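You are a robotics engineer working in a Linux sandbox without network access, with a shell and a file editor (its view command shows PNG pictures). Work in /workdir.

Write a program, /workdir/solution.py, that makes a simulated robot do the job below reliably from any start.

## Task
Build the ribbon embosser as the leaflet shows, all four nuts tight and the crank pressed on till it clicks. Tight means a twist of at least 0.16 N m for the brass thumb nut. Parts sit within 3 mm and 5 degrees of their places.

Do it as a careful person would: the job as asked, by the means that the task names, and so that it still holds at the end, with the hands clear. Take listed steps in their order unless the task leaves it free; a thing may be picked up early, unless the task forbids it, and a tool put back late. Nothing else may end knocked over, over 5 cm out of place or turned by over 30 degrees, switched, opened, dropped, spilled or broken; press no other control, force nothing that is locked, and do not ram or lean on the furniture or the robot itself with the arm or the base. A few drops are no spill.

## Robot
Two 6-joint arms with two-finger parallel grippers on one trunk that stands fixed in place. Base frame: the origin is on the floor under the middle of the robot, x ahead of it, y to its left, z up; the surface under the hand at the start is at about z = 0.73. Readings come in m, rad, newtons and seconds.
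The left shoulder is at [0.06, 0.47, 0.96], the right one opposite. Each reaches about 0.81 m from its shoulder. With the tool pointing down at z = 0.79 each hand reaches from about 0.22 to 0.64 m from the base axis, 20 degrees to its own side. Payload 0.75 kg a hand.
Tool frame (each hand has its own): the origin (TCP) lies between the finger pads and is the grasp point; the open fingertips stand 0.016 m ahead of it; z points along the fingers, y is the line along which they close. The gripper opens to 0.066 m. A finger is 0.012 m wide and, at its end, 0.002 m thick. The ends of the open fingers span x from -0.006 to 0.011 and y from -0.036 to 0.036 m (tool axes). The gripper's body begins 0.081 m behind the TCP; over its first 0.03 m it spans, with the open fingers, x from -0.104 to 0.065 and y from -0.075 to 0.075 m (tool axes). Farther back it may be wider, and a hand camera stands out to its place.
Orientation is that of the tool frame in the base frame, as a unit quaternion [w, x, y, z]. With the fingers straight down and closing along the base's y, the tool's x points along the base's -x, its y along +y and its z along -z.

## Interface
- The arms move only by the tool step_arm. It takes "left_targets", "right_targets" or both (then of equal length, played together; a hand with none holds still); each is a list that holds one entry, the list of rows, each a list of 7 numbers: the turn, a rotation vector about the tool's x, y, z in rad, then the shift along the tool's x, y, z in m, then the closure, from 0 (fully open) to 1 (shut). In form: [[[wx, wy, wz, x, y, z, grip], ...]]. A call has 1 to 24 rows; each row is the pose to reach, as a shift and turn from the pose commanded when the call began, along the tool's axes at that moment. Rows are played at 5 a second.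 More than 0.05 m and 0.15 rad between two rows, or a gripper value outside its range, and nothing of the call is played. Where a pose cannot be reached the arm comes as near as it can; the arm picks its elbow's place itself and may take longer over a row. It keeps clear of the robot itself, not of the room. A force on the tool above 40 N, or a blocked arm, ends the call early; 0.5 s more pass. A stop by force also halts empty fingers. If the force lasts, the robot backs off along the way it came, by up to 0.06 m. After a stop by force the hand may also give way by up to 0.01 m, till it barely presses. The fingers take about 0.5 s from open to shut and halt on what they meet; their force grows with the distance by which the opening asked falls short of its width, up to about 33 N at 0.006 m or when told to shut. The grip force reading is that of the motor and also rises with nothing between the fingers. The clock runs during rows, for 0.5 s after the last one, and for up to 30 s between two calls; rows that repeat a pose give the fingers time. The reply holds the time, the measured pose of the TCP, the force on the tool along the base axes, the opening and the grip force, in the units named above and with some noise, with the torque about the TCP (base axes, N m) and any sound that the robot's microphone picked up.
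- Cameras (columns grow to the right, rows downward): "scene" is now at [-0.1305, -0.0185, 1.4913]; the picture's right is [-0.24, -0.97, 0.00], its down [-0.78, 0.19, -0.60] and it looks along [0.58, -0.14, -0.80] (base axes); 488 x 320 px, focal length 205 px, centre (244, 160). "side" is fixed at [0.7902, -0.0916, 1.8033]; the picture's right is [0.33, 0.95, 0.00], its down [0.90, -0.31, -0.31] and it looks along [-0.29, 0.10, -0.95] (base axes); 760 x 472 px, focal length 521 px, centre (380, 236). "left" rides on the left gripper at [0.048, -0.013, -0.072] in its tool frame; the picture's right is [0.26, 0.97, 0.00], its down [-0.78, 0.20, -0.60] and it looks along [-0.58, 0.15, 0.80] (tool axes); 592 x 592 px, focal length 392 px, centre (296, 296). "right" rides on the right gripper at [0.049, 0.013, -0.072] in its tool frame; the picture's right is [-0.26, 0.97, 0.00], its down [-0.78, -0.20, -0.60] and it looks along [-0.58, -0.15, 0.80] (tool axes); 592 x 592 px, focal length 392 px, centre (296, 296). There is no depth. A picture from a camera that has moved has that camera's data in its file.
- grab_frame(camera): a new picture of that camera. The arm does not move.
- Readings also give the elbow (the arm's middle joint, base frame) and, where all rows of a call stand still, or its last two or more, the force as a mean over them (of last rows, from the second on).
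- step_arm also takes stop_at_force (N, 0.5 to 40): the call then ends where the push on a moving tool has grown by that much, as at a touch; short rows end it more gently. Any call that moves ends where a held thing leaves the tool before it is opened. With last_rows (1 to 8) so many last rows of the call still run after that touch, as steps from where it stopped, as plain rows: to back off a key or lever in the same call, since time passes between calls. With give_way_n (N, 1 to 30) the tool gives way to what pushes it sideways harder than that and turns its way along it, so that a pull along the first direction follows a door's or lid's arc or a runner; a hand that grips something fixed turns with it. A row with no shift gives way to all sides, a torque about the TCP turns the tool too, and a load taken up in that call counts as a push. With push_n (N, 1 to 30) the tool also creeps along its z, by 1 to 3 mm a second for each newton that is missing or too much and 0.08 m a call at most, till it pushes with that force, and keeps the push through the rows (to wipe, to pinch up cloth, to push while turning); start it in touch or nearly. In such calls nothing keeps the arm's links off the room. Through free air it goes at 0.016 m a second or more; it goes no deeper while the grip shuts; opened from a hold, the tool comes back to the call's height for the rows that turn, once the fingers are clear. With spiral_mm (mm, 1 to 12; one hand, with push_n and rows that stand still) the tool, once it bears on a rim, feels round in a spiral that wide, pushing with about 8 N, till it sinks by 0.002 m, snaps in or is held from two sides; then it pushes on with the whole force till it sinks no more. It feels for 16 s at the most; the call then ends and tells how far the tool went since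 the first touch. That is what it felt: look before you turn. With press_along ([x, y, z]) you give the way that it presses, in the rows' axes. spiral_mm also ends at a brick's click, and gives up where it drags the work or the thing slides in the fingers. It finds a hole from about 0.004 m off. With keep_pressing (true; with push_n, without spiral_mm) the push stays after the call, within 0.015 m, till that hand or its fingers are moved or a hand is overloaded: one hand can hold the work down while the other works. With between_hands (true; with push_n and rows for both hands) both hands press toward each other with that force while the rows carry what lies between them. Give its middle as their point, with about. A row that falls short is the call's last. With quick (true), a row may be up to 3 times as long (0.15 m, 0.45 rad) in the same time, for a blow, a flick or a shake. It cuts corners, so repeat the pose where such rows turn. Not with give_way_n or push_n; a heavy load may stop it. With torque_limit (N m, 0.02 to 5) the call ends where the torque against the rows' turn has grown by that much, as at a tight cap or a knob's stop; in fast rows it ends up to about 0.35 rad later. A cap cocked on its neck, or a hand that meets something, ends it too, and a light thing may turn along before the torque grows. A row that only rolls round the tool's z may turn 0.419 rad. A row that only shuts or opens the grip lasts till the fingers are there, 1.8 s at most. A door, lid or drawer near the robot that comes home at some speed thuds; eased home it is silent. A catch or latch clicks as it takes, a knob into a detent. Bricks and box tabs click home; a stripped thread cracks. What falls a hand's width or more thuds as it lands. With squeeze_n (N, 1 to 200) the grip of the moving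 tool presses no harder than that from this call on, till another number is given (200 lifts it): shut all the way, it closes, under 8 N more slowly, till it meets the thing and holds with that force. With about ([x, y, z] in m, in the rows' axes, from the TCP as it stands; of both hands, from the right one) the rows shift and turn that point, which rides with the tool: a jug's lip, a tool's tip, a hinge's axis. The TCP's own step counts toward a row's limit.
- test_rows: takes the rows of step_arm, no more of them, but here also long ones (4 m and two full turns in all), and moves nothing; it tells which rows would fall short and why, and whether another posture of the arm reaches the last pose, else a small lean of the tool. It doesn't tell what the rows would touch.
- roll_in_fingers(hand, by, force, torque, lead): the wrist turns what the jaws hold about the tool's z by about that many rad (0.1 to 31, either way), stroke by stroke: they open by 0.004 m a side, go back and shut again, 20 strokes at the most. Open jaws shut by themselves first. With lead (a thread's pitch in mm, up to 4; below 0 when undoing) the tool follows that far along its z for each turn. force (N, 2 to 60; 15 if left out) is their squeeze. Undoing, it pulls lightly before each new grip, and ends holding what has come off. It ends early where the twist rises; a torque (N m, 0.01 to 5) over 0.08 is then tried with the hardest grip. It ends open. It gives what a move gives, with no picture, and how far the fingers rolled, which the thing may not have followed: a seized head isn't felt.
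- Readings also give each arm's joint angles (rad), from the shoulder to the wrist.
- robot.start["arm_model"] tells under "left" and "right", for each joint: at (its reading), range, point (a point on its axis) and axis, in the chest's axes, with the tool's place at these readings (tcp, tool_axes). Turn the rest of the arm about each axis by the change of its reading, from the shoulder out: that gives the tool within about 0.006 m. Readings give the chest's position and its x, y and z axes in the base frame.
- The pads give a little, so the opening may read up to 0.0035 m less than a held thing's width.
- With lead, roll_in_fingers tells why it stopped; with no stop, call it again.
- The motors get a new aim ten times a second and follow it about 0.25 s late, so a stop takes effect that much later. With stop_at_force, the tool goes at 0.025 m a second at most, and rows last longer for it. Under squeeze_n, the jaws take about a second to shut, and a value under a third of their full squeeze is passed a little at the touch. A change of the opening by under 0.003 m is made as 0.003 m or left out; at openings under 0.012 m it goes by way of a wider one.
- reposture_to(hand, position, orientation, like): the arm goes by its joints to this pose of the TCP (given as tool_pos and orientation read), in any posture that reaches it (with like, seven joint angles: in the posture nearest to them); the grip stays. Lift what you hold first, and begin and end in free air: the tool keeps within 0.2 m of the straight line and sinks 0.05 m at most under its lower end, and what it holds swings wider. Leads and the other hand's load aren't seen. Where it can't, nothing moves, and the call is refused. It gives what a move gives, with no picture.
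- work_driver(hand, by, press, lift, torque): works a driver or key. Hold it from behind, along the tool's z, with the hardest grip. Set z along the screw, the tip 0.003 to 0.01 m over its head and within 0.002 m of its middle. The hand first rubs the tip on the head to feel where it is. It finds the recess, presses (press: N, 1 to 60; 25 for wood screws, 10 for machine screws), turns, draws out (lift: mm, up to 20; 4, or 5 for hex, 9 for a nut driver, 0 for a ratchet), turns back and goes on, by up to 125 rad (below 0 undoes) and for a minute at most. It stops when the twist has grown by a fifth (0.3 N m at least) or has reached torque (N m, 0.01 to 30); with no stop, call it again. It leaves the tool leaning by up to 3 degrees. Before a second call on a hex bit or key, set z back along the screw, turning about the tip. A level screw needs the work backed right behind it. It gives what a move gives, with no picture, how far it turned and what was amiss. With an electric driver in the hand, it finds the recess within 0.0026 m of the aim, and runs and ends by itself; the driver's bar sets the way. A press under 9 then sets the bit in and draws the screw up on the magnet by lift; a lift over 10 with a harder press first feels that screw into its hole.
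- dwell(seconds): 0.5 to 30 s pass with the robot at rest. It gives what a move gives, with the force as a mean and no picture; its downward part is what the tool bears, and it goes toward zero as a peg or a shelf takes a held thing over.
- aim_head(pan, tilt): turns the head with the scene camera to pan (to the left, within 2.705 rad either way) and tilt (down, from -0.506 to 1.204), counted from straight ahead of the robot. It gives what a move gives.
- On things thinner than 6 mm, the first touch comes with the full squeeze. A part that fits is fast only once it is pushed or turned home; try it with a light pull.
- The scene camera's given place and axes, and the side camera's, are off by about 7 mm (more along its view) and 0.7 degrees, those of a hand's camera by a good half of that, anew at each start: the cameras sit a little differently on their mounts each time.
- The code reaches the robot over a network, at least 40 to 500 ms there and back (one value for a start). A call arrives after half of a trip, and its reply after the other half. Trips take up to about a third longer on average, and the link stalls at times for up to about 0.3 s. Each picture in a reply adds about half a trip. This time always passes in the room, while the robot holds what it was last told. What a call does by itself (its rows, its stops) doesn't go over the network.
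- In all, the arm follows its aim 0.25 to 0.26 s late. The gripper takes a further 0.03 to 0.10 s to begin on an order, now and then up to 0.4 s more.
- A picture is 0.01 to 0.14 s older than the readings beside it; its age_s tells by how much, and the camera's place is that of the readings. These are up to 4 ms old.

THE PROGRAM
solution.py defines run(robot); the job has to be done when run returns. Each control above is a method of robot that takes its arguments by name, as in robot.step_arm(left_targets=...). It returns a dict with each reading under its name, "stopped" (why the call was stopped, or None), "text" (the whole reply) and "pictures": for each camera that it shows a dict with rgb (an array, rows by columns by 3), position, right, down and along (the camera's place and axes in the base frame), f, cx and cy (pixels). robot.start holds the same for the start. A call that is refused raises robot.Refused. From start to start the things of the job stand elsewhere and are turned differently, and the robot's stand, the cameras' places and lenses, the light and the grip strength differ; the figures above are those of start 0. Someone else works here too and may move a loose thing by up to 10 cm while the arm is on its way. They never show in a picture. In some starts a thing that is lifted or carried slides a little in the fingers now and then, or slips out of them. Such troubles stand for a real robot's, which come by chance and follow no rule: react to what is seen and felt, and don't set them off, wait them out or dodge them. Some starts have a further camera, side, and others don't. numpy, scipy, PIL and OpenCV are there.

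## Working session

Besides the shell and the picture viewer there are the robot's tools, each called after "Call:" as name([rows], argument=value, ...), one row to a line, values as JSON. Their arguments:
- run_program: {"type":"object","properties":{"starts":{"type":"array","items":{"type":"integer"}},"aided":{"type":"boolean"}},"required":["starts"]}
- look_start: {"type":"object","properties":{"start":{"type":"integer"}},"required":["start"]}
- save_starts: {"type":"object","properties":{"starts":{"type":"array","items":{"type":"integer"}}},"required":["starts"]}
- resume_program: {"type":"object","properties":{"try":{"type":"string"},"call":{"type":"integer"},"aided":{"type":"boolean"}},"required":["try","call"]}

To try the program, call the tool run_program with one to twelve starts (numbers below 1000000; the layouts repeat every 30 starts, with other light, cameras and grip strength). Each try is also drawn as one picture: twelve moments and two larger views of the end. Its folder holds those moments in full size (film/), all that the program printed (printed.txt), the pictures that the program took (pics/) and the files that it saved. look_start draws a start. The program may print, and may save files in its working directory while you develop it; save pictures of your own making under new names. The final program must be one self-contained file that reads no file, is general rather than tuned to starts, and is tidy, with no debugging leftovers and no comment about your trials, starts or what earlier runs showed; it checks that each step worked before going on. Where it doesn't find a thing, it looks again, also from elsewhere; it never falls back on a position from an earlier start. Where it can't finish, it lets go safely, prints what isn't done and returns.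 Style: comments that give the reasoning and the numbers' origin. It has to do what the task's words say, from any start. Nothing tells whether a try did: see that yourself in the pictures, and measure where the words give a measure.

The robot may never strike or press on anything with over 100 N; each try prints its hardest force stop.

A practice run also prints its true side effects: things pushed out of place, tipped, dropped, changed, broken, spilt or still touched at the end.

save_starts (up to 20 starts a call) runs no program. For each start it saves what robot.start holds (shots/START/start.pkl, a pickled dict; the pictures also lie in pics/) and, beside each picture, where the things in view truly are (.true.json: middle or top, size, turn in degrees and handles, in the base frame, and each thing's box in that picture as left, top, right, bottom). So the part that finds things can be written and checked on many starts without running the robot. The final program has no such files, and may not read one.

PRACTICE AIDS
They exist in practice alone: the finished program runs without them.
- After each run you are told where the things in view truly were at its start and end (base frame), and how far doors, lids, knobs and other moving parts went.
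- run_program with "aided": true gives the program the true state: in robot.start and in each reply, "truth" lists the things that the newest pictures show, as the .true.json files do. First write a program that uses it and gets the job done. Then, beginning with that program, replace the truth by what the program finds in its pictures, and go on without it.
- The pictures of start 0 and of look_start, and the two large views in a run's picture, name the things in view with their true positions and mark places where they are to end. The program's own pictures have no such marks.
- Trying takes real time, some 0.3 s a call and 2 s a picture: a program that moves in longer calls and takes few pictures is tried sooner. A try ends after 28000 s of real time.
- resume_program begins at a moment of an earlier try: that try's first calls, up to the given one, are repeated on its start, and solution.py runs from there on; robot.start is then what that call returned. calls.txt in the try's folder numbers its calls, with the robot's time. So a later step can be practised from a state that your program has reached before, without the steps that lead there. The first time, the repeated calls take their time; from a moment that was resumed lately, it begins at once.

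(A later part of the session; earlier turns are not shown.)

```bash
cd /workdir; cat src/l_seats.py
```

```text
# ---------------------------------------------------------------- seating parts

HOVER = 14 * MM         # a part is lined up this far short of its seat's mouth
POKES = np.array([(0, 0), (0, 0), (0, 0), (1, 0), (-1, 0), (0, 1), (0, -1), (0, 0), (1, 1), (-1, -1), (1, -1), (-1, 1)]) * 1.1 * MM


class Seat:
    """Where a part belongs in the frame.

    It comes in along -axis and meets the mouth depth mm before it is home. Where the fingers can't
    follow it so far, it is let go one of the drops short of home, or turned: see releases, which
    are (drop in mm, turn, cost).
    """

    def __init__(self, kind, name, place, depth, drops=(0,), releases=(), axis=Z, axes=None, slack=0):
        self.kind, self.name, self.pose = kind, name, pose(np.array(place) * MM, axes)
        self.depth, self.axis, self.slack = depth * MM, axis, slack * DEG
        self.releases = [*((drop, np.eye(4), drop / 25) for drop in drops), *releases]

    def takes(self, T):
        """Whether a part at that pose in the frame is home: the task's 3 mm and 5 degrees, and less along the way in."""
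        own_axis = self.axis @ self.pose[:3, :3]
        centre = own_axis * (self.kind.middle @ own_axis)
        off, lean = apply(T, centre) - apply(self.pose, centre), np.linalg.norm(swing(T[:3, :3] @ own_axis, self.axis))
        return abs(off @ self.axis) < 2.2 * MM and np.linalg.norm(off) < 3 * MM and lean < 5 * DEG

    def stations(self, frame):
        stations = []
        for drop, twist, cost in self.releases:
            # A table that leans to one side comes from farther out and a little to the other, to get past the nuts.
            aside = abs(twist[1, 2]) * np.sign(twist[:3, 2]) * [25 * MM, -6 * MM, 0]
            way = frame[:3, :3] @ ((self.depth + HOVER - drop * MM) * self.axis + aside)
            stations.append(Station(frame @ pose(drop * MM * self.axis) @ self.pose @ twist, way, cost, drop * MM, self.slack, True))
        return stations


def table_tilts(outward):
    """Leaning by these angles, a foot finds its socket corner first, and the fingers have room at the end of their reach."""
    return [(4.5, turn(x * DEG * X) @ turn(outward * 6 * DEG * Y), abs(x) / 25) for x in (-6, 6, -11, 11, -16, 16)]


RAIL = np.array([0, -36, 43]) * MM          # on the outer face of a feed table's right rail
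RAIL_TOUCHES = np.array([turn(-pitch * DEG * X, RAIL) @ tool         # shut fingertips against that face
                         for pitch, x, angle in itertools.product(range(16, 41, 6), (-22, -14, 0, 14, 22), range(-36, 37, 3))
                         for tool, *_ in pinches(RAIL / MM + x * X, Z, 0, Y, [angle], -4.9 * abs(np.sin(angle * DEG)))])
PEG = 12 * MM               # a spring meets its peg this far from home
TOUCHES = combined(spins(2, SPINS), np.array([      # for pushing along -z, with the fingertips' leading corners abreast of the origin
    tool for lean in range(0, 51, 10) for tool, *_ in pinches(
        (-4.9 * min(lean / 20, 1) * np.cos(lean * DEG), 0, 4.9 * np.sin(lean * DEG)), Y, 0, -Z, [lean])]))
SIDES = (("left", POST_Y), ("right", -POST_Y))
SEATS = [*(Seat(WHITE, side + " white bearing", (0, y, SLOT_FLOOR), 83, (0, 10, 20)) for side, y in SIDES),
         Seat(PLAIN, "black roller", (0, 0, 38.5), 74, (0, 3)),
         *(Seat(BLACK, side + " black bearing", (0, y, 38.8), 69, (0, 8, 16)) for side, y in SIDES),
         Seat(BRASS, "brass roller", (0, 0, 72.4), 40, (0, 3)),
         *(Seat(BLUE, side + " blue bearing", (0, y, 72.8), 35, (0, 5, 10, 16)) for side, y in SIDES),
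         *(Seat(SPRING, side + " spring", (0, y, 87), 21, (6,)) for side, y in SIDES),
         *(Seat(BAR, side + " bridge bar", (0, y, POST_TOP), 23.3, (0, 6)) for side, y in SIDES),
         *(Seat(NUT, "%s %s nut" % (end, side), (x, y, 119), 12.1, (4.5,)) for side, y in SIDES
           for end, x in (("far", STUD_X), ("near", -STUD_X))),
         *(Seat(TRAY, end + " feed table", (i * SOCKET_X, 0, SOCKET_FLOOR), 11.5, (), table_tilts(i), slack=2)
           for end, i in (("far", 1), ("near", -1))),
         Seat(CRANK, "crank", (0, -98.4, 72.4), 18.3, (), [(1, turn(-i * a * DEG * Y), a / 200) for a in range(50, 141, 10) for i in (1, -1)],
              -Y, turn(90 * DEG * Y)[:3, :3])]


def bear_down(arm, tool, axis, forces, enough):
    """Pushes the hand against an axis towards a pose, harder step by step, till it is low enough. Returns its height then."""
    def height():
        return (arm.pose - tool)[:3, 3] @ axis

    for force in forces:
        if height() > enough:
            arm.press(pose(height() * axis) @ tool, -force * axis)
    reached = height()
    arm.press(arm.pose, 0 * axis)
    return reached


class Fitter(Handler):
    """In these methods home is the part's pose in the frame, and heights count from there along the seat's axis."""

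    def line_up(self, arm, seat, home, height):
        """Brings the held part to that height, and returns the frame as seen from there."""
        view = arm.look()
        self.check_hold(arm, view)
        frame = self.frame_as_seen(arm, view, seat.pose[:3, 3] + seat.depth * seat.axis)
        self.bring(arm, frame @ pose(height * seat.axis) @ home)
        return frame

    def enter(self, arm, seat, home):
        """Gets the held part into the mouth of its seat. Returns the frame as seen from there.

        Each move ends up to a millimetre or so aside, which is about what the chamfers forgive. So
        the part is tried lightly, lest it turn in the fingers, and if it lands on the rim, anew.
        """
        across = np.array([X, np.cross(seat.axis, X)])
        self.line_up(arm, seat, home, seat.depth + 9 * MM)
        for aside in POKES:
            frame = self.line_up(arm, seat, home, seat.depth + 5 * MM)
            axis, mouth = frame[:3, :3] @ seat.axis, frame @ pose(aside @ across + seat.depth * seat.axis) @ home
            for _ in range(3):
                if np.linalg.norm(np.cross(self.bring(arm, pose(3 * MM * axis) @ mouth, GENTLE), axis)) < 0.7 * MM:
                    break
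            self.bring(arm, pose(-4.5 * MM * axis) @ mouth, GENTLE, free=False)
            for force in (2.5, 5, None):
                if (mouth - arm.pose @ arm.held[1])[:3, 3] @ axis > 3.3 * MM:
                    return frame
                if force:
                    arm.press(arm.pose, -force * axis)
            self.bring(arm, pose(11 * MM * axis) @ mouth, free=False)
        raise Trouble("the %s doesn't go in" % seat.name)

    def insert(self, arm, seat, home, drop):
        """Slides the held part into its seat, till it is drop short of home."""
        end = drop if drop else -2 * MM
        frame = self.enter(arm, seat, home)
        axis = frame[:3, :3] @ seat.axis
        for height in [*np.arange(seat.depth - 14 * MM, end + 5 * MM, -18 * MM), end]:
            before = arm.pose
            short = -self.bring(arm, frame @ pose(height * seat.axis) @ home, GENTLE, free=False) @ axis
            if short > 7 * MM and (before - arm.pose)[:3, 3] @ axis < 2 * MM:
                raise Trouble("the %s sticks on its way in" % seat.name)

    def watch(self, watcher, arm, seat):
        """Corrects the held part's pose by the other hand's picture. Returns its pose in the frame."""
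        view = watcher.look()
        view.camera = self.frame @ inv(self.frame_as_seen(watcher, view, seat.pose[:3, 3])) @ view.camera
        if not self.check_hold(arm, view, ((1.2, 1.2), (2, (3, 7, 3))), arm.solids()[1:2]):
            raise Trouble("the %s isn't seen from the other side" % seat.kind.name)
        return inv(self.frame) @ arm.held[0].pose

    def plant(self, arm, seat, home, drop):
        """Sets a feed table's foot into its socket, watched by the other hand, for the plate hides the foot.

        The leaning foot comes down off centre, so that its lowest corner is sure to get in, and
        then slides into that corner of the socket.
        """
        watcher, thing = self.other(arm), arm.held[0]
        self.check_hold(arm, arm.look())
        self.look_at(watcher, apply(self.frame, seat.pose[:3, 3] + 30 * MM * Z), 0.16, 50 * DEG, 0, alone=False,
                     shown=apply(self.frame @ pose(seat.depth * Z) @ home, thing.kind.points[::3]))
        lean = home[:3, 2] * [1, 1, 0]
        corner, touch = np.sign(lean), seat.depth + np.abs(lean) @ [10 * MM, 15 * MM, 0]
        goal, bias = home, np.zeros(3)

        def move(aside, height):
            self.bring(arm, self.frame @ pose(bias + aside * MM * corner + height * Z) @ goal, GENTLE, free=height > touch)

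        for away in (1.2, 1.2, 0.5, 2.0, 0.5, 1.2):
            for height in (touch + 6 * MM, touch + 3 * MM):
                # Turning the hand costs reach, so the part keeps what it is turned amiss, up to the slack.
                amiss = to_twist(inv(home) @ self.watch(watcher, arm, seat))[:3]
                goal = home @ turn(np.clip(amiss, -seat.slack / 2, seat.slack / 2))
                move(-away, height)
            move(-away, touch - 3.5 * MM)
            move(0.3, seat.depth - 3 * MM)
            move(-0.5, drop - 0.5 * MM)
            off = self.watch(watcher, arm, seat)[:3, 3] - home[:3, 3]
            if off[2] < touch - 6.8 * MM and np.abs(off[:2]).max() < 3 * MM:        # no rim is under the foot
                break
            move(0, touch + 7 * MM)
            bias = np.clip(bias - 0.6 * off * [1, 1, 0], -2.5 * MM, 2.5 * MM)
        else:
            raise Trouble("the %s doesn't go in" % seat.name)
        # From 8 degrees on it may stay wedged, so the loosened lower finger tips it back, on a lever of 45 mm.
        toward_hand = -home[1, 2] * np.sign(arm.pose[1, 2])
        if toward_hand > 8 * DEG:
            arm.grip(arm.width + 5 * MM)
            arm.follow((arm.line(pose((2 * MM + 45 * MM * (toward_hand - 6 * DEG)) * Z) @ arm.pose), GENTLE), free=False)

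    def poise(self, thing, touches, stations, opening):
        """Brings empty fingers before the easiest of some pushes on a thing. Returns the arm and its pose at the push's end.

        touches are tool poses on the thing, and the stations are where it is to be pushed to.
        """
        relief, options = self.relief([thing]), []
        for arm, station in itertools.product(self.arms, stations):
            costs = reach_costs(arm, touches, station)
            for tool, cost in zip(station.pose @ touches[costs < np.inf], costs[costs < np.inf]):
                options.append((cost + squeeze_costs(relief, tool[None], opening, station)[0], arm, tool, station.way))
        cost, arm, tool, way = min(options, key=lambda option: option[0], default=(np.inf, None, None, None))
        if not np.isfinite(cost):
            raise Trouble("neither hand gets at the %s" % thing.kind.name)
        self.park(self.other(arm))
        arm.opening = opening
        self.travel(arm, arm.joints(pose(way) @ tool))
        arm.reach(pose(way) @ tool)
        return arm, tool

    def rock(self, thing, seat):
        """Frees a feed table that has wedged leaning in its socket. Returns the arm that did so.

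        Shut fingers push the lower rail from the side, or the higher from above; part of the way will do.
        """
        stations = []
        for symmetry in TRAY.symmetries:
            now, freed = thing.pose @ symmetry, between(thing.pose, self.frame @ seat.pose, 0.6) @ symmetry
            end, start = np.array([(0, 2, 0), (0, -6, 0)] if now[2, 1] > 0 else [(0, 12, 5), (0, 12, 15)]) * MM
            stations.append(Station(freed @ pose(end), apply(now, RAIL + start) - apply(freed, RAIL + end)))
        arm, tool = self.poise(thing, RAIL_TOUCHES, stations, 0)
        before = arm.pose
        arm.follow((arm.line(tool), GENTLE), free=False)
        arm.follow((arm.line(before, tool), SLOW))
        return arm

    def start_on_peg(self, arm, seat, home, drop):
        """Pushes the held spring far enough onto its tight peg to stay there; leaning fingers get no farther between the posts."""
        self.line_up(arm, seat, home, seat.depth + 6 * MM)
        frame = self.line_up(arm, seat, home, seat.depth)
        axis, goal = frame[:3, :3] @ seat.axis, frame @ home @ inv(arm.held[1])
        self.bring(arm, frame @ pose((PEG - 2 * MM) * seat.axis) @ home, GENTLE, free=False)
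        if bear_down(arm, goal, axis, (3, 6, 9, 12), drop) > PEG - 2.5 * MM:
            raise Trouble("the %s doesn't find its peg" % seat.name)

    def tamp(self, thing, seat, firmly=False):
        """Pushes a spring home with a fingertip on either side of its bore. Returns the arm that did so."""
        top = Station(self.frame @ seat.pose @ pose(19.8 * MM * Z), (PEG + 8 * MM) * Z)
        arm, tool = self.poise(thing, TOUCHES, [top], 8 * MM)
        frame = self.frame_as_seen(arm, arm.look(), seat.pose[:3, 3] + seat.depth * Z)
        tool, axis = frame @ inv(self.frame) @ tool, frame[:3, 2]
        arm.reach(pose(PEG * axis) @ tool)
        with contextlib.suppress(Stopped):      # friction adds to the force read, which may then pass the robot's limit
            arm.follow((arm.line(tool), GENTLE), free=False)
            bear_down(arm, tool, axis, (9, 14, 18, 22), -4 * MM if firmly else -0.5 * MM)
        arm.follow((arm.line(pose(top.way) @ tool), SLOW), free=False)
        return arm

    def sight_in_seat(self, arm, view, thing, seat, highest):
        """The fit of a part somewhere on its way into a seat; its pose is given in the frame."""
        frame = self.frame_as_seen(arm, view, seat.pose[:3, 3])
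        others, angles = self.neighbours(thing, frame), np.array([2, 8 if seat.kind is CRANK else 2, 2]) * DEG
        guesses = [frame @ pose(height * seat.axis) @ seat.pose for height in np.arange(0, highest + 1 * MM, 4 * MM)]
        if seat.kind is TRAY:       # or leaning as far as the socket lets it
            guesses += [frame @ seat.pose @ from_twist(np.array([x * DEG, y * DEG, 0, 0, 0, 3 * MM]))
                        for x, y in itertools.product((-15, -8, 0, 8, 15), (-6, 0, 6))]
        if seat.kind is CRANK:      # or drooping as far as its loose bore lets it, which is most at the shaft's tip
            guesses += [T @ turn(max(6, 4 * k) * DEG * Z, 13 * MM * Y) for k, T in enumerate(guesses)]
        fit = max((find(view, thing.kind.solid, T, spread(T, 1.5 * MM, angles, frame[:3, :3]), others) for T in guesses),
                  key=lambda fit: (fit.score - 0.2) * np.sqrt(fit.count))
        fit.pose = inv(frame) @ fit.pose
        return fit

    def inspect(self, arm, thing, seat, highest):
        """Looks for a part in its seat, up to some height, from several sides if need be.

        Returns its pose in the frame, or None. The frame's own edges make an empty seat score up to 0.44.
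        """
        best = None
        for heading in (None, 0, 0.7, -0.7):
            thing.pose = self.frame @ seat.pose
            view = arm.look() if heading is None else self.look_at(arm, thing.middle, 0.15, 45 * DEG, heading)
            fit = self.sight_in_seat(arm, view, thing, seat, highest)
            if fit.score > 0.47 and fit.count > 60:
                if seat.takes(fit.pose):
                    return fit.pose
                best = fit if best is None or fit.score > best.score else best
        return best and best.pose
```

```bash
cd /workdir; cat src/m_nuts.py src/n_crank.py src/z_run.py
```

```text
# ---------------------------------------------------------------- the nuts
# Few studs can be reached with the hand upright, so the whole hand swings round the stud, stroke
# by stroke, leaning as much as it must.

PITCH, THREAD = 1 * MM, 6.3 * MM        # a nut slides down its stud till it is this far over the bar
# N m. The task asks for 0.16 and the mean of two readings is good to 0.02. The nut has eight
# corners, which take more than 0.27 to force the hardest grip apart.
TIGHT, TIGHT_ENOUGH, FORCING = 0.24, 0.19, 0.27
GAUGE_ERROR = 1.4 * MM                  # a nut that is down may seem to stand this high
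STROKE_STEP, STROKE_OPENING = 7.5 * DEG, 36 * MM        # a step is just short of the largest turn of a row
STROKE_GRIPS = [grip for grip, *_ in pinches((0, 0, 8.5), Y, 25, -Z, range(0, 61, 10), 2.5)]


def best_stroke(arms, relief, place):
    """The arm, and its tool poses step by step, for the best clockwise stroke round a nut at that place."""
    options, points = [], finger_points(STROKE_OPENING)
    for arm, grip in itertools.product(arms, STROKE_GRIPS):
        tools = place @ spins(2, -np.arange(70) * STROKE_STEP) @ grip
        q = arm.joints(tools)
        pace = np.abs(np.diff(q, axis=0, prepend=q[:1])).max(1) / STROKE_STEP        # of the fastest joint
        costs = np.maximum(strain(q), strain(arm.joints(pose(THREAD * Z) @ tools))) + 0.1 * pace
        costs[(pace > 3) | ~relief.clear(tools, points, 0)] = np.inf
        ends = np.where(strain(arm.joints(tools @ pose(-APPROACH * Z))) < np.inf, 0, np.inf)
        for steps in range(6, 23, 2):                   # as many as one call has rows for
            total = np.lib.stride_tricks.sliding_window_view(costs, steps + 1).mean(1) + ends[:-steps] + ends[steps:]
            k = total.argmin()
            options.append((total[k] + 14 / steps + 0.8 * (1 + grip[2, 2]), arm, tools[k:k + steps + 1]))
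    cost, arm, tools = min(options, key=lambda option: option[0])
    if not np.isfinite(cost):
        raise Trouble("neither hand can turn that nut")
    return arm, tools


def twist(arm):
    """The torque on a nut between the fingers, as the wrist's roll feels it: that joint has hardly any friction."""
    along = arm.pose[:3, 2]
    return arm.reply[arm.side + "_wrist_torque"] @ along / along[2]


class NutRunner(Fitter):
    def gauge(self, arm, thing, seat, height):
        """Sees how high a nut that is on its stud, at about that height, stands over the bar, and its shift from home."""
        view = arm.look()
        frame = self.frame_as_seen(arm, view, seat.pose[:3, 3])
        guess = frame @ pose(height * Z) @ seat.pose
        fit = find(view, NUT.solid, guess, spread(guess, np.array([0.5, 0.5, 2]) * MM, 0.5 * DEG), self.neighbours(thing, frame))
        if fit.score < 0.25:
            raise Trouble("the %s isn't seen on its stud" % seat.name)
        return (inv(frame @ seat.pose) @ fit.pose)[2, 3], fit.pose[:3, 3] - (self.frame @ seat.pose)[:3, 3]

    @staticmethod
    def tighten(arm, path):
        """Makes a stroke bit by bit, and ends it once the nut is tight. Returns the highest twist felt."""
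        arm.grip(0)
        highest, narrowest = 0.0, arm.width
        for bit in path.reshape(-1, 2, 6):
            arm.follow((bit, FAST), free=False)
            felt, narrowest = twist(arm), min(narrowest, arm.width)
            if arm.width > narrowest + 0.9 * MM:
                felt = FORCING
            elif felt > max(highest, TIGHT_ENOUGH):
                arm.grip(0)
                felt = (felt + twist(arm)) / 2
            highest = max(highest, felt)
            if highest > TIGHT:
                break
        return highest

    def screw_down(self, thing, seat):
        """Turns a nut down its thread, with a look after every few strokes, till it is tight on the bar."""
        height = (apply(inv(self.frame), thing.middle) - apply(seat.pose, NUT.middle))[2]
        thing.seat, reached, hard_strokes, slipped = seat.pose, 0.0, 0, False
        arm, tools = best_stroke(self.arms, self.relief([thing]), self.frame @ seat.pose)
        descent = PITCH * (len(tools) - 1) * STROKE_STEP / (2 * np.pi)

        def done():
            return reached > (TIGHT if hard_strokes < 3 else TIGHT_ENOUGH)

        for _ in range(9):
            if apart(arm.pose, tools[0])[0] > 20 * MM or arm.adrift:
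                self.park(self.other(arm))
                arm.opening = STROKE_OPENING
                self.travel(arm, arm.joints(pose(height * Z) @ tools[0] @ pose(-APPROACH * Z)))
                arm.follow((arm.line(pose(height * Z) @ tools[0] @ pose(-15 * MM * Z)), SLOW))
            height, shift = self.gauge(arm, thing, seat, height)
            if height > 1.5 * GAUGE_ERROR:
                reached, hard_strokes = 0.0, 0
            if done():
                arm.draw_back()
                return
            arm.reach(pose(shift) @ tools[0])
            try:
                for _ in range(int(np.ceil(2.4 * MM / descent))):
                    # The hand bears down a little, and more on a nut that has yet to reach the thread.
                    path = arm.joints(pose(shift - (1.5 * MM + max(height - THREAD, 0)) * Z) @ tools[1:])
                    if height - descent > GAUGE_ERROR and not slipped:
                        arm.opening = 0
                        arm.follow((path, FAST), free=False, wait=1)
                    else:
                        felt = self.tighten(arm, path)
                        reached, hard_strokes = max(reached, felt), hard_strokes + (felt > 0.1)
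                        arm.grip(STROKE_OPENING)
                    sunk = np.clip(height + 0.3 * MM, 0, descent)
                    height, shift, arm.opening = height - sunk, shift - sunk * Z, STROKE_OPENING
                    back = arm.joints(pose(shift) @ tools)
                    arm.follow((back[max(np.abs(back - arm.q).sum(1).argmin() - 1, 0)::-1], FAST), wait=1)
                    if done():
                        break
            except Stopped:
                slipped = True
                arm.grip(STROKE_OPENING)
                arm.draw_back()
        raise Trouble("the %s doesn't get tight" % seat.name)


# ---------------------------------------------------------------- the crank
# As it lies it can only go on with its arm about level. Its bore is loose until the click, so if it
# were let go like that it would swing and work its way off. The click takes up to 25 N, more than a grip
# holds or the soft waist joint gives, so the gripper is used as a clamp.

HANDLE, BOSS = np.array([42, -22, 0]) * MM, np.array([0, -5.4, 0]) * MM     # on the crank; the boss is behind the hub
POST_EDGE = np.array([-31, -56, 0]) * MM        # where the inner finger's face, less its taper, meets the near right post


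class Cranker(NutRunner):
    def wind_down(self, arm):
        """Takes the handle round to the bottom, letting it turn in a light grip."""
        tool, crank = arm.pose, arm.pose @ arm.held[1]
        axis, handle = self.frame[:3, 1], apply(crank, HANDLE)
        angle = np.arctan2(crank[:3, 0] @ self.frame[:3, 0], -crank[:3, 0] @ self.frame[:3, 2])
        relief, options = self.relief(), []
        for along in np.arange(-20 * DEG, abs(angle), 10 * DEG):        # how far the hand turns with it
            slip = along * np.sign(angle) - angle
            tools = np.array([turn(share * angle * axis, crank[:3, 3]) @ turn(share * slip * axis, handle) @ tool
                              for share in np.linspace(0, 1, 16)[1:]])
            whole = np.r_[tools, approach(tools[-1])]
            if relief.clear(whole, finger_points(arm.width + GAPS[1]), 0).all():
                options.append((strain(arm.joints(whole)).max() + 0.8 * (1 + tools[-1, 2, 2]) - 0.2 * along, tools))
        cost, tools = min(options, key=lambda option: option[0], default=(np.inf, None))
        if not np.isfinite(cost):
            raise Trouble("the hand has no room to turn the crank down")
        arm.grip(0, squeeze=4)
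        with contextlib.suppress(Trouble):      # a light grip can't draw it off again; the next look tells how it hangs
            arm.follow((arm.joints(tools), SLOW), free=False)
            arm.reach(pose(1.5 * MM * axis) @ tools[-1])
        arm.held = arm.held[0], inv(arm.pose) @ turn(angle * axis, crank[:3, 3]) @ crank

    def clamping_pose(self, arm, frame, boss):
        """The hand's pose for pinching the crank's boss and the near post together, and the width of that pinch.

        The closing line is slewed by 15 degrees, so that the outer finger reaches the hub's axis while
        the inner one stays short of the bearing. The fingers pass under the bar and over the feed table.
        """
        slew, corner, options = turn(15 * DEG * Z), boss + [-2 * MM, 0, 1 * MM], []        # the fingertip's upper corner leads
        width = (POST_EDGE - corner) @ slew[:3, 1]
        for lean in np.arange(45, 66, 5) * DEG:
            tool = (frame @ pose(corner) @ slew @ turn(-lean * Y) @ DOWN @ turn(np.pi * Z)
                    @ pose(-TIP - [4.9 * MM, width / 2, 0]))
            options.append((strain(arm.joints(approach(tool))).max() + abs(lean - 55 * DEG), tool))
        cost, tool = min(options, key=lambda option: option[0])
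        if not np.isfinite(cost):
            raise Trouble("the %s hand can't reach round the crank" % arm.side)
        return tool, width

    def nudge(self, thing, spot):
        """Pushes a crank that is too far out for the clamp along its shaft, till that spot on its boss is nearly home.

        The spot is just above the shaft's axis, so that the drooping hub is lifted rather than wedged.
        """
        outward = -self.frame[:3, 1]
        station = Station(spot @ turn(90 * DEG * X), 27 * MM * outward)
        arm, tool = self.poise(thing, TOUCHES, [station], 0)
        arm.follow((arm.line(pose(4 * MM * outward) @ tool), GENTLE), free=False)
        bear_down(arm, tool, outward, (3, 6, 9), 3.5 * MM)
        arm.follow((arm.line(pose(station.way) @ tool), SLOW), free=False)

    def press_on(self, arm, thing, seat):
        """Squeezes the hanging crank onto its shaft till it clicks, the arm helping if need be."""
        inward = self.frame[:3, 1]
        for _ in range(4):
            if arm.clicked:
                break
            view = self.look_at(arm, thing.middle, 0.14, 45 * DEG, 20 * DEG)
            fit = self.sight_in_seat(arm, view, thing, seat, seat.depth)
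            if fit.score < 0.4:
                raise Trouble("the crank isn't seen on its shaft")
            frame, thing.pose = self.frame_as_seen(arm, view, seat.pose[:3, 3]), self.frame @ fit.pose
            tool, width = self.clamping_pose(arm, frame, apply(fit.pose, BOSS))
            if width > FULL_OPENING - 5 * MM:
                self.nudge(thing, frame @ pose(seat.pose[:3, 3] + BOSS + 1 * MM * Z))
                continue
            self.travel(arm, arm.joints(tool @ pose(-APPROACH * Z)))
            arm.follow((arm.line(tool @ pose(-30 * MM * Z)), SLOW))
            arm.reach(tool)
            arm.grip(0)
            for force in (0, 5, 10):        # more, and the robot takes its arm for blocked
                if not arm.clicked:
                    arm.press(arm.pose, force * inward)
            arm.press(arm.pose, 0 * inward)
            arm.grip(FULL_OPENING)
            arm.reach(tool)
            arm.draw_back()
        if not arm.clicked:
            raise Trouble("the crank doesn't click")


# ---------------------------------------------------------------- the job

ATTEMPTS = 7


class Builder(Cranker):
    def nearer_arm(self, seat):
        return self.arms[int(seat.pose[1, 3] <= 0)]

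    def report(self, seat, news):
        print("%4.0f s, %s: %s" % (max(arm.reply["clock"] for arm in self.arms), seat.name, news))

    def put_in(self, seat, attempt):
        """Fetches a part and lets go of it in its seat. Returns the arm that sees it best, and how high it may have stuck."""
        goals = seat.stations(self.frame)
        for goal in goals:              # so that a plan that has failed isn't followed over and over
            goal.cost += 0.2 * attempt * self.dice.random()
        arm, station, T = self.fetch(seat.kind, goals)
        home = pose(-station.drop * seat.axis) @ inv(self.frame) @ T
        self.arms[1].clicked = False
        try:
            if seat.kind is SPRING:
                self.start_on_peg(arm, seat, home, station.drop)
            elif seat.kind is TRAY:
                self.plant(arm, seat, home, station.drop)
            else:
                self.insert(arm, seat, home, station.drop)
            if seat.kind is CRANK:
                self.wind_down(arm)
        except Trouble:
            if arm.width > EMPTY:       # back out, the way it came
                now, axis = arm.pose @ arm.held[1], self.frame[:3, :3] @ seat.axis
                self.bring(arm, pose((station.way - (now - T)[:3, 3]) @ axis * axis) @ now, free=False)
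            raise
        self.let_go(arm)
        return self.other(arm) if seat.kind is TRAY else arm, station.drop + 8 * MM

    def finish(self, seat, arm, highest):
        """Does what is left to do for a part that is in its seat, and makes sure that it is home."""
        thing = self.busy_with
        if seat.kind is NUT:
            self.screw_down(thing, seat)
            return
        if seat.kind is CRANK:
            arm = self.arms[1]
            self.press_on(arm, thing, seat)
        if seat.kind is SPRING:
            arm = self.tamp(thing, seat)
        T = self.inspect(arm, thing, seat, highest)
        for _ in range(3):
            if seat.kind in (TRAY, SPRING) and T is not None and not seat.takes(T):
                thing.pose = self.frame @ T
                arm = self.rock(thing, seat) if seat.kind is TRAY else self.tamp(thing, seat, firmly=True)
                T = self.inspect(arm, thing, seat, highest)
        if T is None or not seat.takes(T):
            raise Trouble("the %s isn't seen home" % seat.name)
        thing.seat = seat.pose

    def recover(self, seat):
        """After a mishap: empties the hands and finds the part again. True if it can be finished where it is."""
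        self.empty_hands()
        arm, thing, near = self.nearer_arm(seat), self.busy_with, None
        self.follow_mat(arm)
        if thing is None and sum(t.kind is seat.kind for t in self.things) < seat.kind.count:
            thing = self.busy_with = Thing(seat.kind, self.frame @ seat.pose)       # it may have stayed behind in the seat
            self.things.append(thing)
        if thing is not None:
            thing.seat, thing.way_out, thing.votes, near = None, None, 0, thing.middle
            if np.linalg.norm((near - apply(self.frame, seat.pose[:3, 3]))[:2]) < 40 * MM:
                T = self.inspect(arm, thing, seat, seat.depth)
                if T is not None:
                    thing.pose = self.frame @ T
                    if seat.takes(T) or seat.kind in (SPRING, NUT, TRAY, CRANK):
                        return True
                    thing.way_out = (seat.depth + HOVER - (T - seat.pose)[:3, 3] @ seat.axis) * seat.axis
                    return False
            if thing.middle[2] > self.frame[2, 3] + thing.kind.radius:
                self.things.remove(thing)       # it has fallen
        self.busy_with = None
        self.survey(near, [seat.kind])
        return False

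    def fill(self, seat):
        """Fits one part, and starts over from what it then sees whenever something goes wrong."""
        for attempt in range(ATTEMPTS):
            try:
                if attempt and self.recover(seat):
                    self.finish(seat, self.nearer_arm(seat), seat.depth / 2)
                else:
                    if self.frame_in_doubt:
                        self.follow_mat(min(self.arms, key=self.is_parked))
                    self.finish(seat, *self.put_in(seat, attempt))
                self.busy_with = None
                self.report(seat, "done")
                return
            except (Trouble, self.robot.Refused) as trouble:
                self.report(seat, trouble)
        raise Trouble("the %s can't be fitted" % seat.name)


def run(robot):
    builder, left = Builder(robot), list(SEATS)
    try:
        builder.get_ready()
        builder.survey()
        while left:
            builder.fill(left[0])
            del left[0]
    except Exception as trouble:        # whatever it is, the hands must still let go
        print("Stopped, for %s. Not done: %s." % (trouble, ", ".join(seat.name for seat in left)))
    for _ in range(0 if builder.frame is None else 3):      # without the frame, nothing has been touched
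        with contextlib.suppress(Trouble, robot.Refused):
            builder.empty_hands()
            break
    if not left:
        print("The embosser is built.")
```

```bash
cd /workdir; export OMP_NUM_THREADS=1; cp solution.py /tmp/solution_before13.py; cmp solution.py dev/solution_045.py; cat src/*.py > /tmp/cand.py; python3 -m py_compile /tmp/cand.py && echo ok; ls dev; cat dev/smoke.py; cat dev/util.py; cat dev/t_rest.py; cat dev/t_all.py
```

```text
ok
at.py
b3.pkl
build.sh
cr1.py
ed.py
found0.pkl
found103.pkl
found137.pkl
found170.pkl
found206.pkl
found22.pkl
found238.pkl
found249.pkl
found27.pkl
found35.pkl
found66.pkl
fstat.py
h1.pkl
hand.py
hooks.py
insstat.py
lg.sh
lib0.py
load1.py
load2.py
lr.sh
mkres.py
mont.py
nutstat.py
nutstat2.py
pl.py
plot.py
r.py
replay.py
resume.txt
shapes.py
smoke.py
solution_045.py
spot.py
sprstat.py
stiff.py
stuck1.py
sv.py
t_all.py
t_col.py
t_cov.py
t_d2.py
t_dbg.py
t_det.py
t_drop.py
t_edge.py
t_end.py
t_far.py
t_far2.py
t_far3.py
t_mat.py
t_miss.py
t_ov.py
t_plan.py
t_plan2.py
t_rest.py
t_sur.py
t_tab.py
tabstat.py
tail_a.py
tail_b.py
tail_c.py
tail_e.py
tail_f.py
tail_p.py
tail_s.py
tail_x.py
tail_y.py
tail_z.py
util.py
v1.py
v2.py
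v3.py
v4.py
v5.py
# runs solution.py's run() up to the first robot call
import runpy,os,sys,traceback
os.makedirs('/tmp/smoke',exist_ok=True);os.chdir('/tmp/smoke')
class Done(BaseException): pass
class R:
    start=__import__('pickle').load(open('/workdir/shots/24/start.pkl','rb'));Refused=KeyError
    def __getattr__(s,n):
        def f(**k): raise Done(n)
        return f
try: runpy.run_path('/workdir/solution.py')['run'](R())
except Done as e: print('smoke ok',e)
import glob,pickle,sys,os,json,time
G={}
def load(upto='z'):
    src=''.join(open(f).read() for f in sorted(glob.glob('/workdir/src/*.py')) if os.path.basename(f)[0]<=upto)
    open('/tmp/sol_dev_%s.py'%upto,'w').write(src)
    exec(compile(src,'/tmp/sol_dev_%s.py'%upto,'exec'),G)
    return {k:v for k,v in G.items() if not k.startswith('__')}
import numpy as np, cv2
np.set_printoptions(precision=2,suppress=True,linewidth=170)
def overlay(view,items,sc=2,crop=None,size=None,gamma=0.7,others=(),flip=False):
    """items: (solid,T); crop 'auto' centres on the first"""
    im=(255*(view.rgb[...,::-1]/255.)**gamma).astype(np.uint8)
    x0=y0=0
    if crop is not None:
        if isinstance(crop,str):
            uv=view.pixel(G['apply'](items[0][1],items[0][0].corners));c=(uv.min(0)+uv.max(0))/2;h=int(min(300,max(uv.max(0)-uv.min(0))*0.65+6))
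            c=np.clip(c,0,591);crop=(int(c[0])-h,int(c[1])-h,int(c[0])+h,int(c[1])+h)
        x0,y0,x1,y1=crop
        im=cv2.copyMakeBorder(im,400,400,400,400,cv2.BORDER_CONSTANT)[y0+400:y1+400,x0+400:x1+400]
    if size: sc=size/im.shape[0]
    im=cv2.resize(im,(size,size) if size else None,fx=sc,fy=sc,interpolation=cv2.INTER_CUBIC)
    cols=[(0,255,255),(255,0,255),(0,255,0),(255,255,0),(0,0,255)]
    for k,(s,T) in enumerate(items):
        p,_=view.edges(s,T,others,pitch=max(1.5,6/sc))
        if len(p):
            for u in view.pixel(G['apply'](T,p)):
                cv2.circle(im,(int(((u[0]-x0+.5)*sc-.5)*8),int(((u[1]-y0+.5)*sc-.5)*8)),6,cols[k%5],-1,cv2.LINE_AA,3)
    return np.ascontiguousarray(im[::-1,::-1]) if flip else im
def label(im,t):
    for k,l in enumerate(str(t).split('\n')): cv2.putText(im,l,(3,14+14*k),0,0.45,(0,0,0),3);cv2.putText(im,l,(3,14+14*k),0,0.45,(255,255,255),1)
    return im
def grid(T,cols,out='/tmp/a.png'):
    T=list(T)
    while len(T)%cols:T.append(T[0]*0)
    cv2.imwrite(out,np.vstack([np.hstack(T[k:k+cols]) for k in range(0,len(T),cols)]))
def shots(run): return pickle.load(open(glob.glob('/workdir/runs/%s*/shots.pkl'%run)[0],'rb'))
def loadview(run,call):
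    """View + state dumped by hooks at that call"""
    import glob
    from PIL import Image
    d=glob.glob('/workdir/runs/%s*'%run)[0] if not run.startswith('/') else run
    v=pickle.load(open('%s/view%04d.pkl'%(d,call),'rb'))
    if 'pic' in v: pic=dict(v['pic'],rgb=cv2.imdecode(v['pic']['rgb'],1))
    else:
        best=None
        for f in glob.glob('%s/pics/*_%s.json'%(d,v['side'])):
            if 'true' in f: continue
            k=int(os.path.basename(f).split('_')[0])
            if True:
                j=json.load(open(f));e=np.linalg.norm(np.array(j['position'])-v['given'][:3,3])+1e-6*abs(k-call)
                if best is None or e<best[0]: best=e,f,j
        pic=dict(best[2],rgb=np.array(Image.open(best[1][:-4]+'png').convert('RGB')))
    view=G['View'](pic);view.camera=v['camera'];view.q=v['q'];view.hand=(G['fingers'](v['width']),v['tool'])
    view.free=1.0-cv2.dilate(view.cover(*view.hand),np.ones((7,7))).astype(np.float32)
    st=v['state'];view.d=v;view.frame=st['frame']
    view.things=[dict(t,kind=G[t['kind']]) for t in st['things']]
    a=st['arms'][v['side']=='right'];view.arm=a
    view.held=None if not a['held'] else (view.things[a['held'][0]]['kind'],v['tool']@a['held'][1])
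    return view
def built(view):
    return G['Solid'].joined([(G['FRAME'],np.eye(4))]+[(t['kind'].solid,t['seat']) for t in view.things if t['seat'] is not None])
import sys;sys.path.insert(0,'/workdir/dev')
from t_all import *
def chain(b,seat,t):
    goals=seat.stations(b.frame);s=''
    for hop in range(6):
        try: t,a,g,sy,st=b.choose(seat.kind,goals)
        except Trouble: return s+'FAIL'
        tool=t.pose@t.kind.grips[g,sy];s+='%s%d'%(a.side[0].upper(),np.arccos(min(1,-tool[2,2]))/DEG)
        if st in goals: return s
        a.held=t,inv(t.kind.grips[g,sy]);a.width=t.kind.widths[g];t.pose=st.fall@destination(a,b.relief(),[st],a.width)[1];a.held=None;s+=(">" if st.fall[2,2]>.99 else "~")+"(%d)"%t.kind.lying(t.pose)[0]
    return s+'LOOP'
def solid_angle(k):
    # share of throws that come to each rest, by rolling downhill on the hull
    d=unit(np.random.default_rng(0).normal(size=(400,3)));C=k.solid.corners-k.middle
    for _ in range(400):
        i=(d@C.T).argmax(1);c=C[i];d=unit(d-0.02*unit(c-d*(c*d).sum(1)[:,None]))
    sc=np.array([(-d@(k.symmetries[:,:3,:3]@r[2,:3]).T).max(1) for r in k.rests])
    return np.bincount(np.where(sc.max(0)>0.97,sc.argmax(0),len(k.rests)),minlength=len(k.rests)+1)/400
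if __name__=='__main__':
  for si in map(int,sys.argv[1:]):
    seat=SEATS[si];k=seat.kind;p=solid_angle(k);print(k.name,k.steady,'other %.2f'%p[-1],len(k.grips),'grips')
    for r,rest in enumerate(k.rests):
        out=[]
        if (si,r) not in ((1,3),(7,3),(7,5),(11,1),(17,3)) and si!=18: continue
        for n,xy,yaw in((0,(-130,-150),0.3),(0,(-130,120),2),(22,(-20,-180),4),(22,(-140,0),5.3),(35,(20,190),1.2),(35,(-60,-200),3)):
            b=mk(n);b.things=[Thing(s.kind,b.frame@s.pose) for s in SEATS[:si]]
            for t,s in zip(b.things,SEATS): t.seat=s.pose
            t=Thing(k,b.frame@pose(np.r_[xy,MAT_TOP]*MM)@turn(yaw*Z)@rest);b.things.append(t);out.append(chain(b,seat,t))
        print('  rest',r,'up',rest[2,:3].round(2),'h %.1f'%(apply(rest,k.middle)[2]*1e3),'p %.2f'%p[r],' '.join(out),flush=True)
# offline planning of all seats from surveyed poses
import sys;sys.path.insert(0,'/workdir/dev')
from util import *
globals().update(load('z'))
class R: pass
def mk(n):
    r=R();r.start=pickle.load(open('/workdir/shots/%d/start.pkl'%(n%30),'rb'));b=Builder(r)
    b.frame,th=pickle.load(open('/workdir/dev/found%d.pkl'%n,'rb'));b.things=[Thing(KINDS[k],T) for k,T in th];return b
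if __name__=='__main__':
  for n in map(int,sys.argv[1:]):
    b=mk(n);out=[];t0=time.time()
    for seat in SEATS:
        goals=seat.stations(b.frame);s=seat.kind.name[:3]+':'
        for hop in range(5):
            try: t,a,g,sy,st=b.choose(seat.kind,goals)
            except Trouble: s+='FAIL';t=b.loose(seat.kind)[0] if b.loose(seat.kind) else None;break
            tool=t.pose@t.kind.grips[g,sy];s+='%s%d'%(a.side[0].upper(),np.arccos(min(1,-tool[2,2]))/DEG)
            if st in goals: s+='g%d'%goals.index(st) if goals.index(st) else '';break
            a.held=t,inv(t.kind.grips[g,sy]);a.width=t.kind.widths[g];t.pose=destination(a,b.relief(),[st],a.width)[1];a.held=None;s+='>'
        if t: t.seat=seat.pose
        if seat.kind is NUT and t:
            a,tools=best_stroke(b.arms,b.relief([t]),b.frame@seat.pose);s+='[%s%.0f/%d]'%(a.side[0],np.arccos(-tools[0][2,2])/DEG,5*len(tools)-5)
        out.append(s)
    print(n,(b.frame[:2,3]*1e3).round(),'%.0fs'%(time.time()-t0),' '.join(out),flush=True)
```

```bash
cd /workdir; ls runs | tail -20; ls runs/047* | head
```

```text
044_start399
044_start400
044_start404
044_start408
044_start411
044_start413
044_start418
045_start423
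045_start424
045_start427
045_start431
045_start435
045_start436
045_start439
045_start445
045_start448
045_start449
046_start450
046_start452
047_start452
calls.txt
film
film.png
pics
printed.txt
solution.py
```

```bash
cd /workdir; export OMP_NUM_THREADS=1; (timeout 560 python3 dev/t_all.py 0 22 27 35 66 > /tmp/ta1.txt 2>&1 &) ; timeout 560 python3 dev/t_all.py 103 137 170 206 238 249 > /tmp/ta2.txt 2>&1; sleep 1; cat /tmp/ta1.txt /tmp/ta2.txt
```

```text
0 [562.  -3.] 18s whi:L50 whi:L0>R49 bla:L12g1 bla:L29 bla:L50>R29 bra:L29g1 blu:L30g2 blu:L25>R29g2 red:L29 red:R29 bri:R14>L30 bri:R30 thu:L30[l40/60] thu:R39[l40/80] thu:R29[r40/60] thu:R19[r30/80] fee:R52g5 fee:R60 cra:R19g10
22 [558.  50.] 40s whi:L20g2 whi:L25>R49 bla:L12g1 bla:L19 bla:R39 bra:L24 blu:L19g1 blu:L49g3 red:L19 red:L39 bri:L20 bri:L1>R39 thu:L40[l40/80] thu:R49[l20/100] thu:R39[r40/40] thu:R5>R29[r40/60] fee:R51>L51g4 fee:R63 cra:FAIL
27 [ 557. -150.] 16s whi:L0>R49 whi:L10>R49 bla:L21>R24 bla:R19g1 bla:FAIL bra:L36>R22 blu:R19g2 blu:L0>R9g1 red:R19 red:R30 bri:R1>R19 bri:R9 thu:R29[r40/70] thu:R20[r30/90] thu:R9[r10/100] thu:FAIL fee:R51g1 fee:R61 cra:R19g8
35 [457.  -4.] 29s whi:L9g2 whi:R19g2 bla:L12 bla:L0 bla:L50>R0 bra:L12 blu:L9g1 blu:R0g1 red:L9 red:R9 bri:L9 bri:R10 thu:R29[l20/100] thu:R29[l0/110] thu:R10[r20/110] thu:R6>R0[r0/110] fee:R50 fee:R50g1 cra:R19g4
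66 [460.  -2.] 43s whi:L49 whi:L9>R49 bla:L12 bla:L9 bla:L0>R0 bra:L12 blu:L9g1 blu:R0g1 red:L9 red:L21 bri:R50 bri:R9 thu:L10[l20/100] thu:R30[l0/110] thu:R9[r20/100] thu:R32>R0[r0/110] fee:R50g1 fee:R49g1 cra:R21g6
103 [560. -46.] 26s whi:L39 whi:R20g2 bla:L21>R12g1 bla:L26>L40 bla:L39>R19 bra:L29g1 blu:L39g2 blu:L30>R19g1 red:L39 red:L40>R19 bri:L40 bri:R20 thu:L40[l40/40] thu:R29[l40/70] thu:R20[r40/80] thu:R11[r20/90] fee:R51g5 fee:R48g1 cra:R19g10
137 [554.  -4.] 33s whi:L39 whi:R49 bla:L12g1 bla:L29 bla:L49>R29 bra:L29 blu:L40g2 blu:R20g1 red:L29 red:R29 bri:R0>L29 bri:L0>R29 thu:R49[l40/60] thu:R40[l30/80] thu:R29[r40/70] thu:R14>R19[r30/80] fee:R51g5 fee:R21>L50 cra:R19g10
170 [514. -47.] 28s whi:L50 whi:R10g2 bla:L12g1 bla:R50 bla:L41>R9 bra:L22>R12 blu:L29g2 blu:R9g1 red:L30 red:L40>R9 bri:L29 bri:R9 thu:L30[l40/70] thu:R29[l30/80] thu:R10[r20/90] thu:R20[r0/110] fee:R50g1 fee:R50g1 cra:R19g8
206 [457.  -4.] 9s whi:L40g1 whi:L0>R39g1 bla:L12 bla:L10 bla:L8>R0 bra:L12 blu:L10g1 blu:R10g1 red:L9 red:L39 bri:R49 bri:R13>R9 thu:L9[l20/100] thu:R29[l0/110] thu:R10[r10/100] thu:R0[r0/110] fee:R50g1 fee:R50g3 cra:R19g6
238 [561. -98.] 47s whi:R49 whi:L0>R49 bla:L21>R12g1 bla:L0>R39 bla:L49>R9 bra:L37>R7 blu:R40g2 blu:R39g2 red:R39 red:R19 bri:R39 bri:R10 thu:R39[r40/50] thu:R19[r40/70] thu:R19[r30/90] thu:R56>R9[r10/110] fee:R51g1 fee:R19g5 cra:R19g8
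249 [466. -44.] 8s whi:L50 whi:L27>R50 bla:L12g1 bla:L19 bla:L47>R0 bra:L21 blu:L19g1 blu:R0g1 red:L19 red:R0 bri:L29 bri:R1 thu:L20[l30/80] thu:R20[l20/100] thu:R10[r0/110] thu:R19[r0/110] fee:R56g1 fee:R57 cra:R19g4
```

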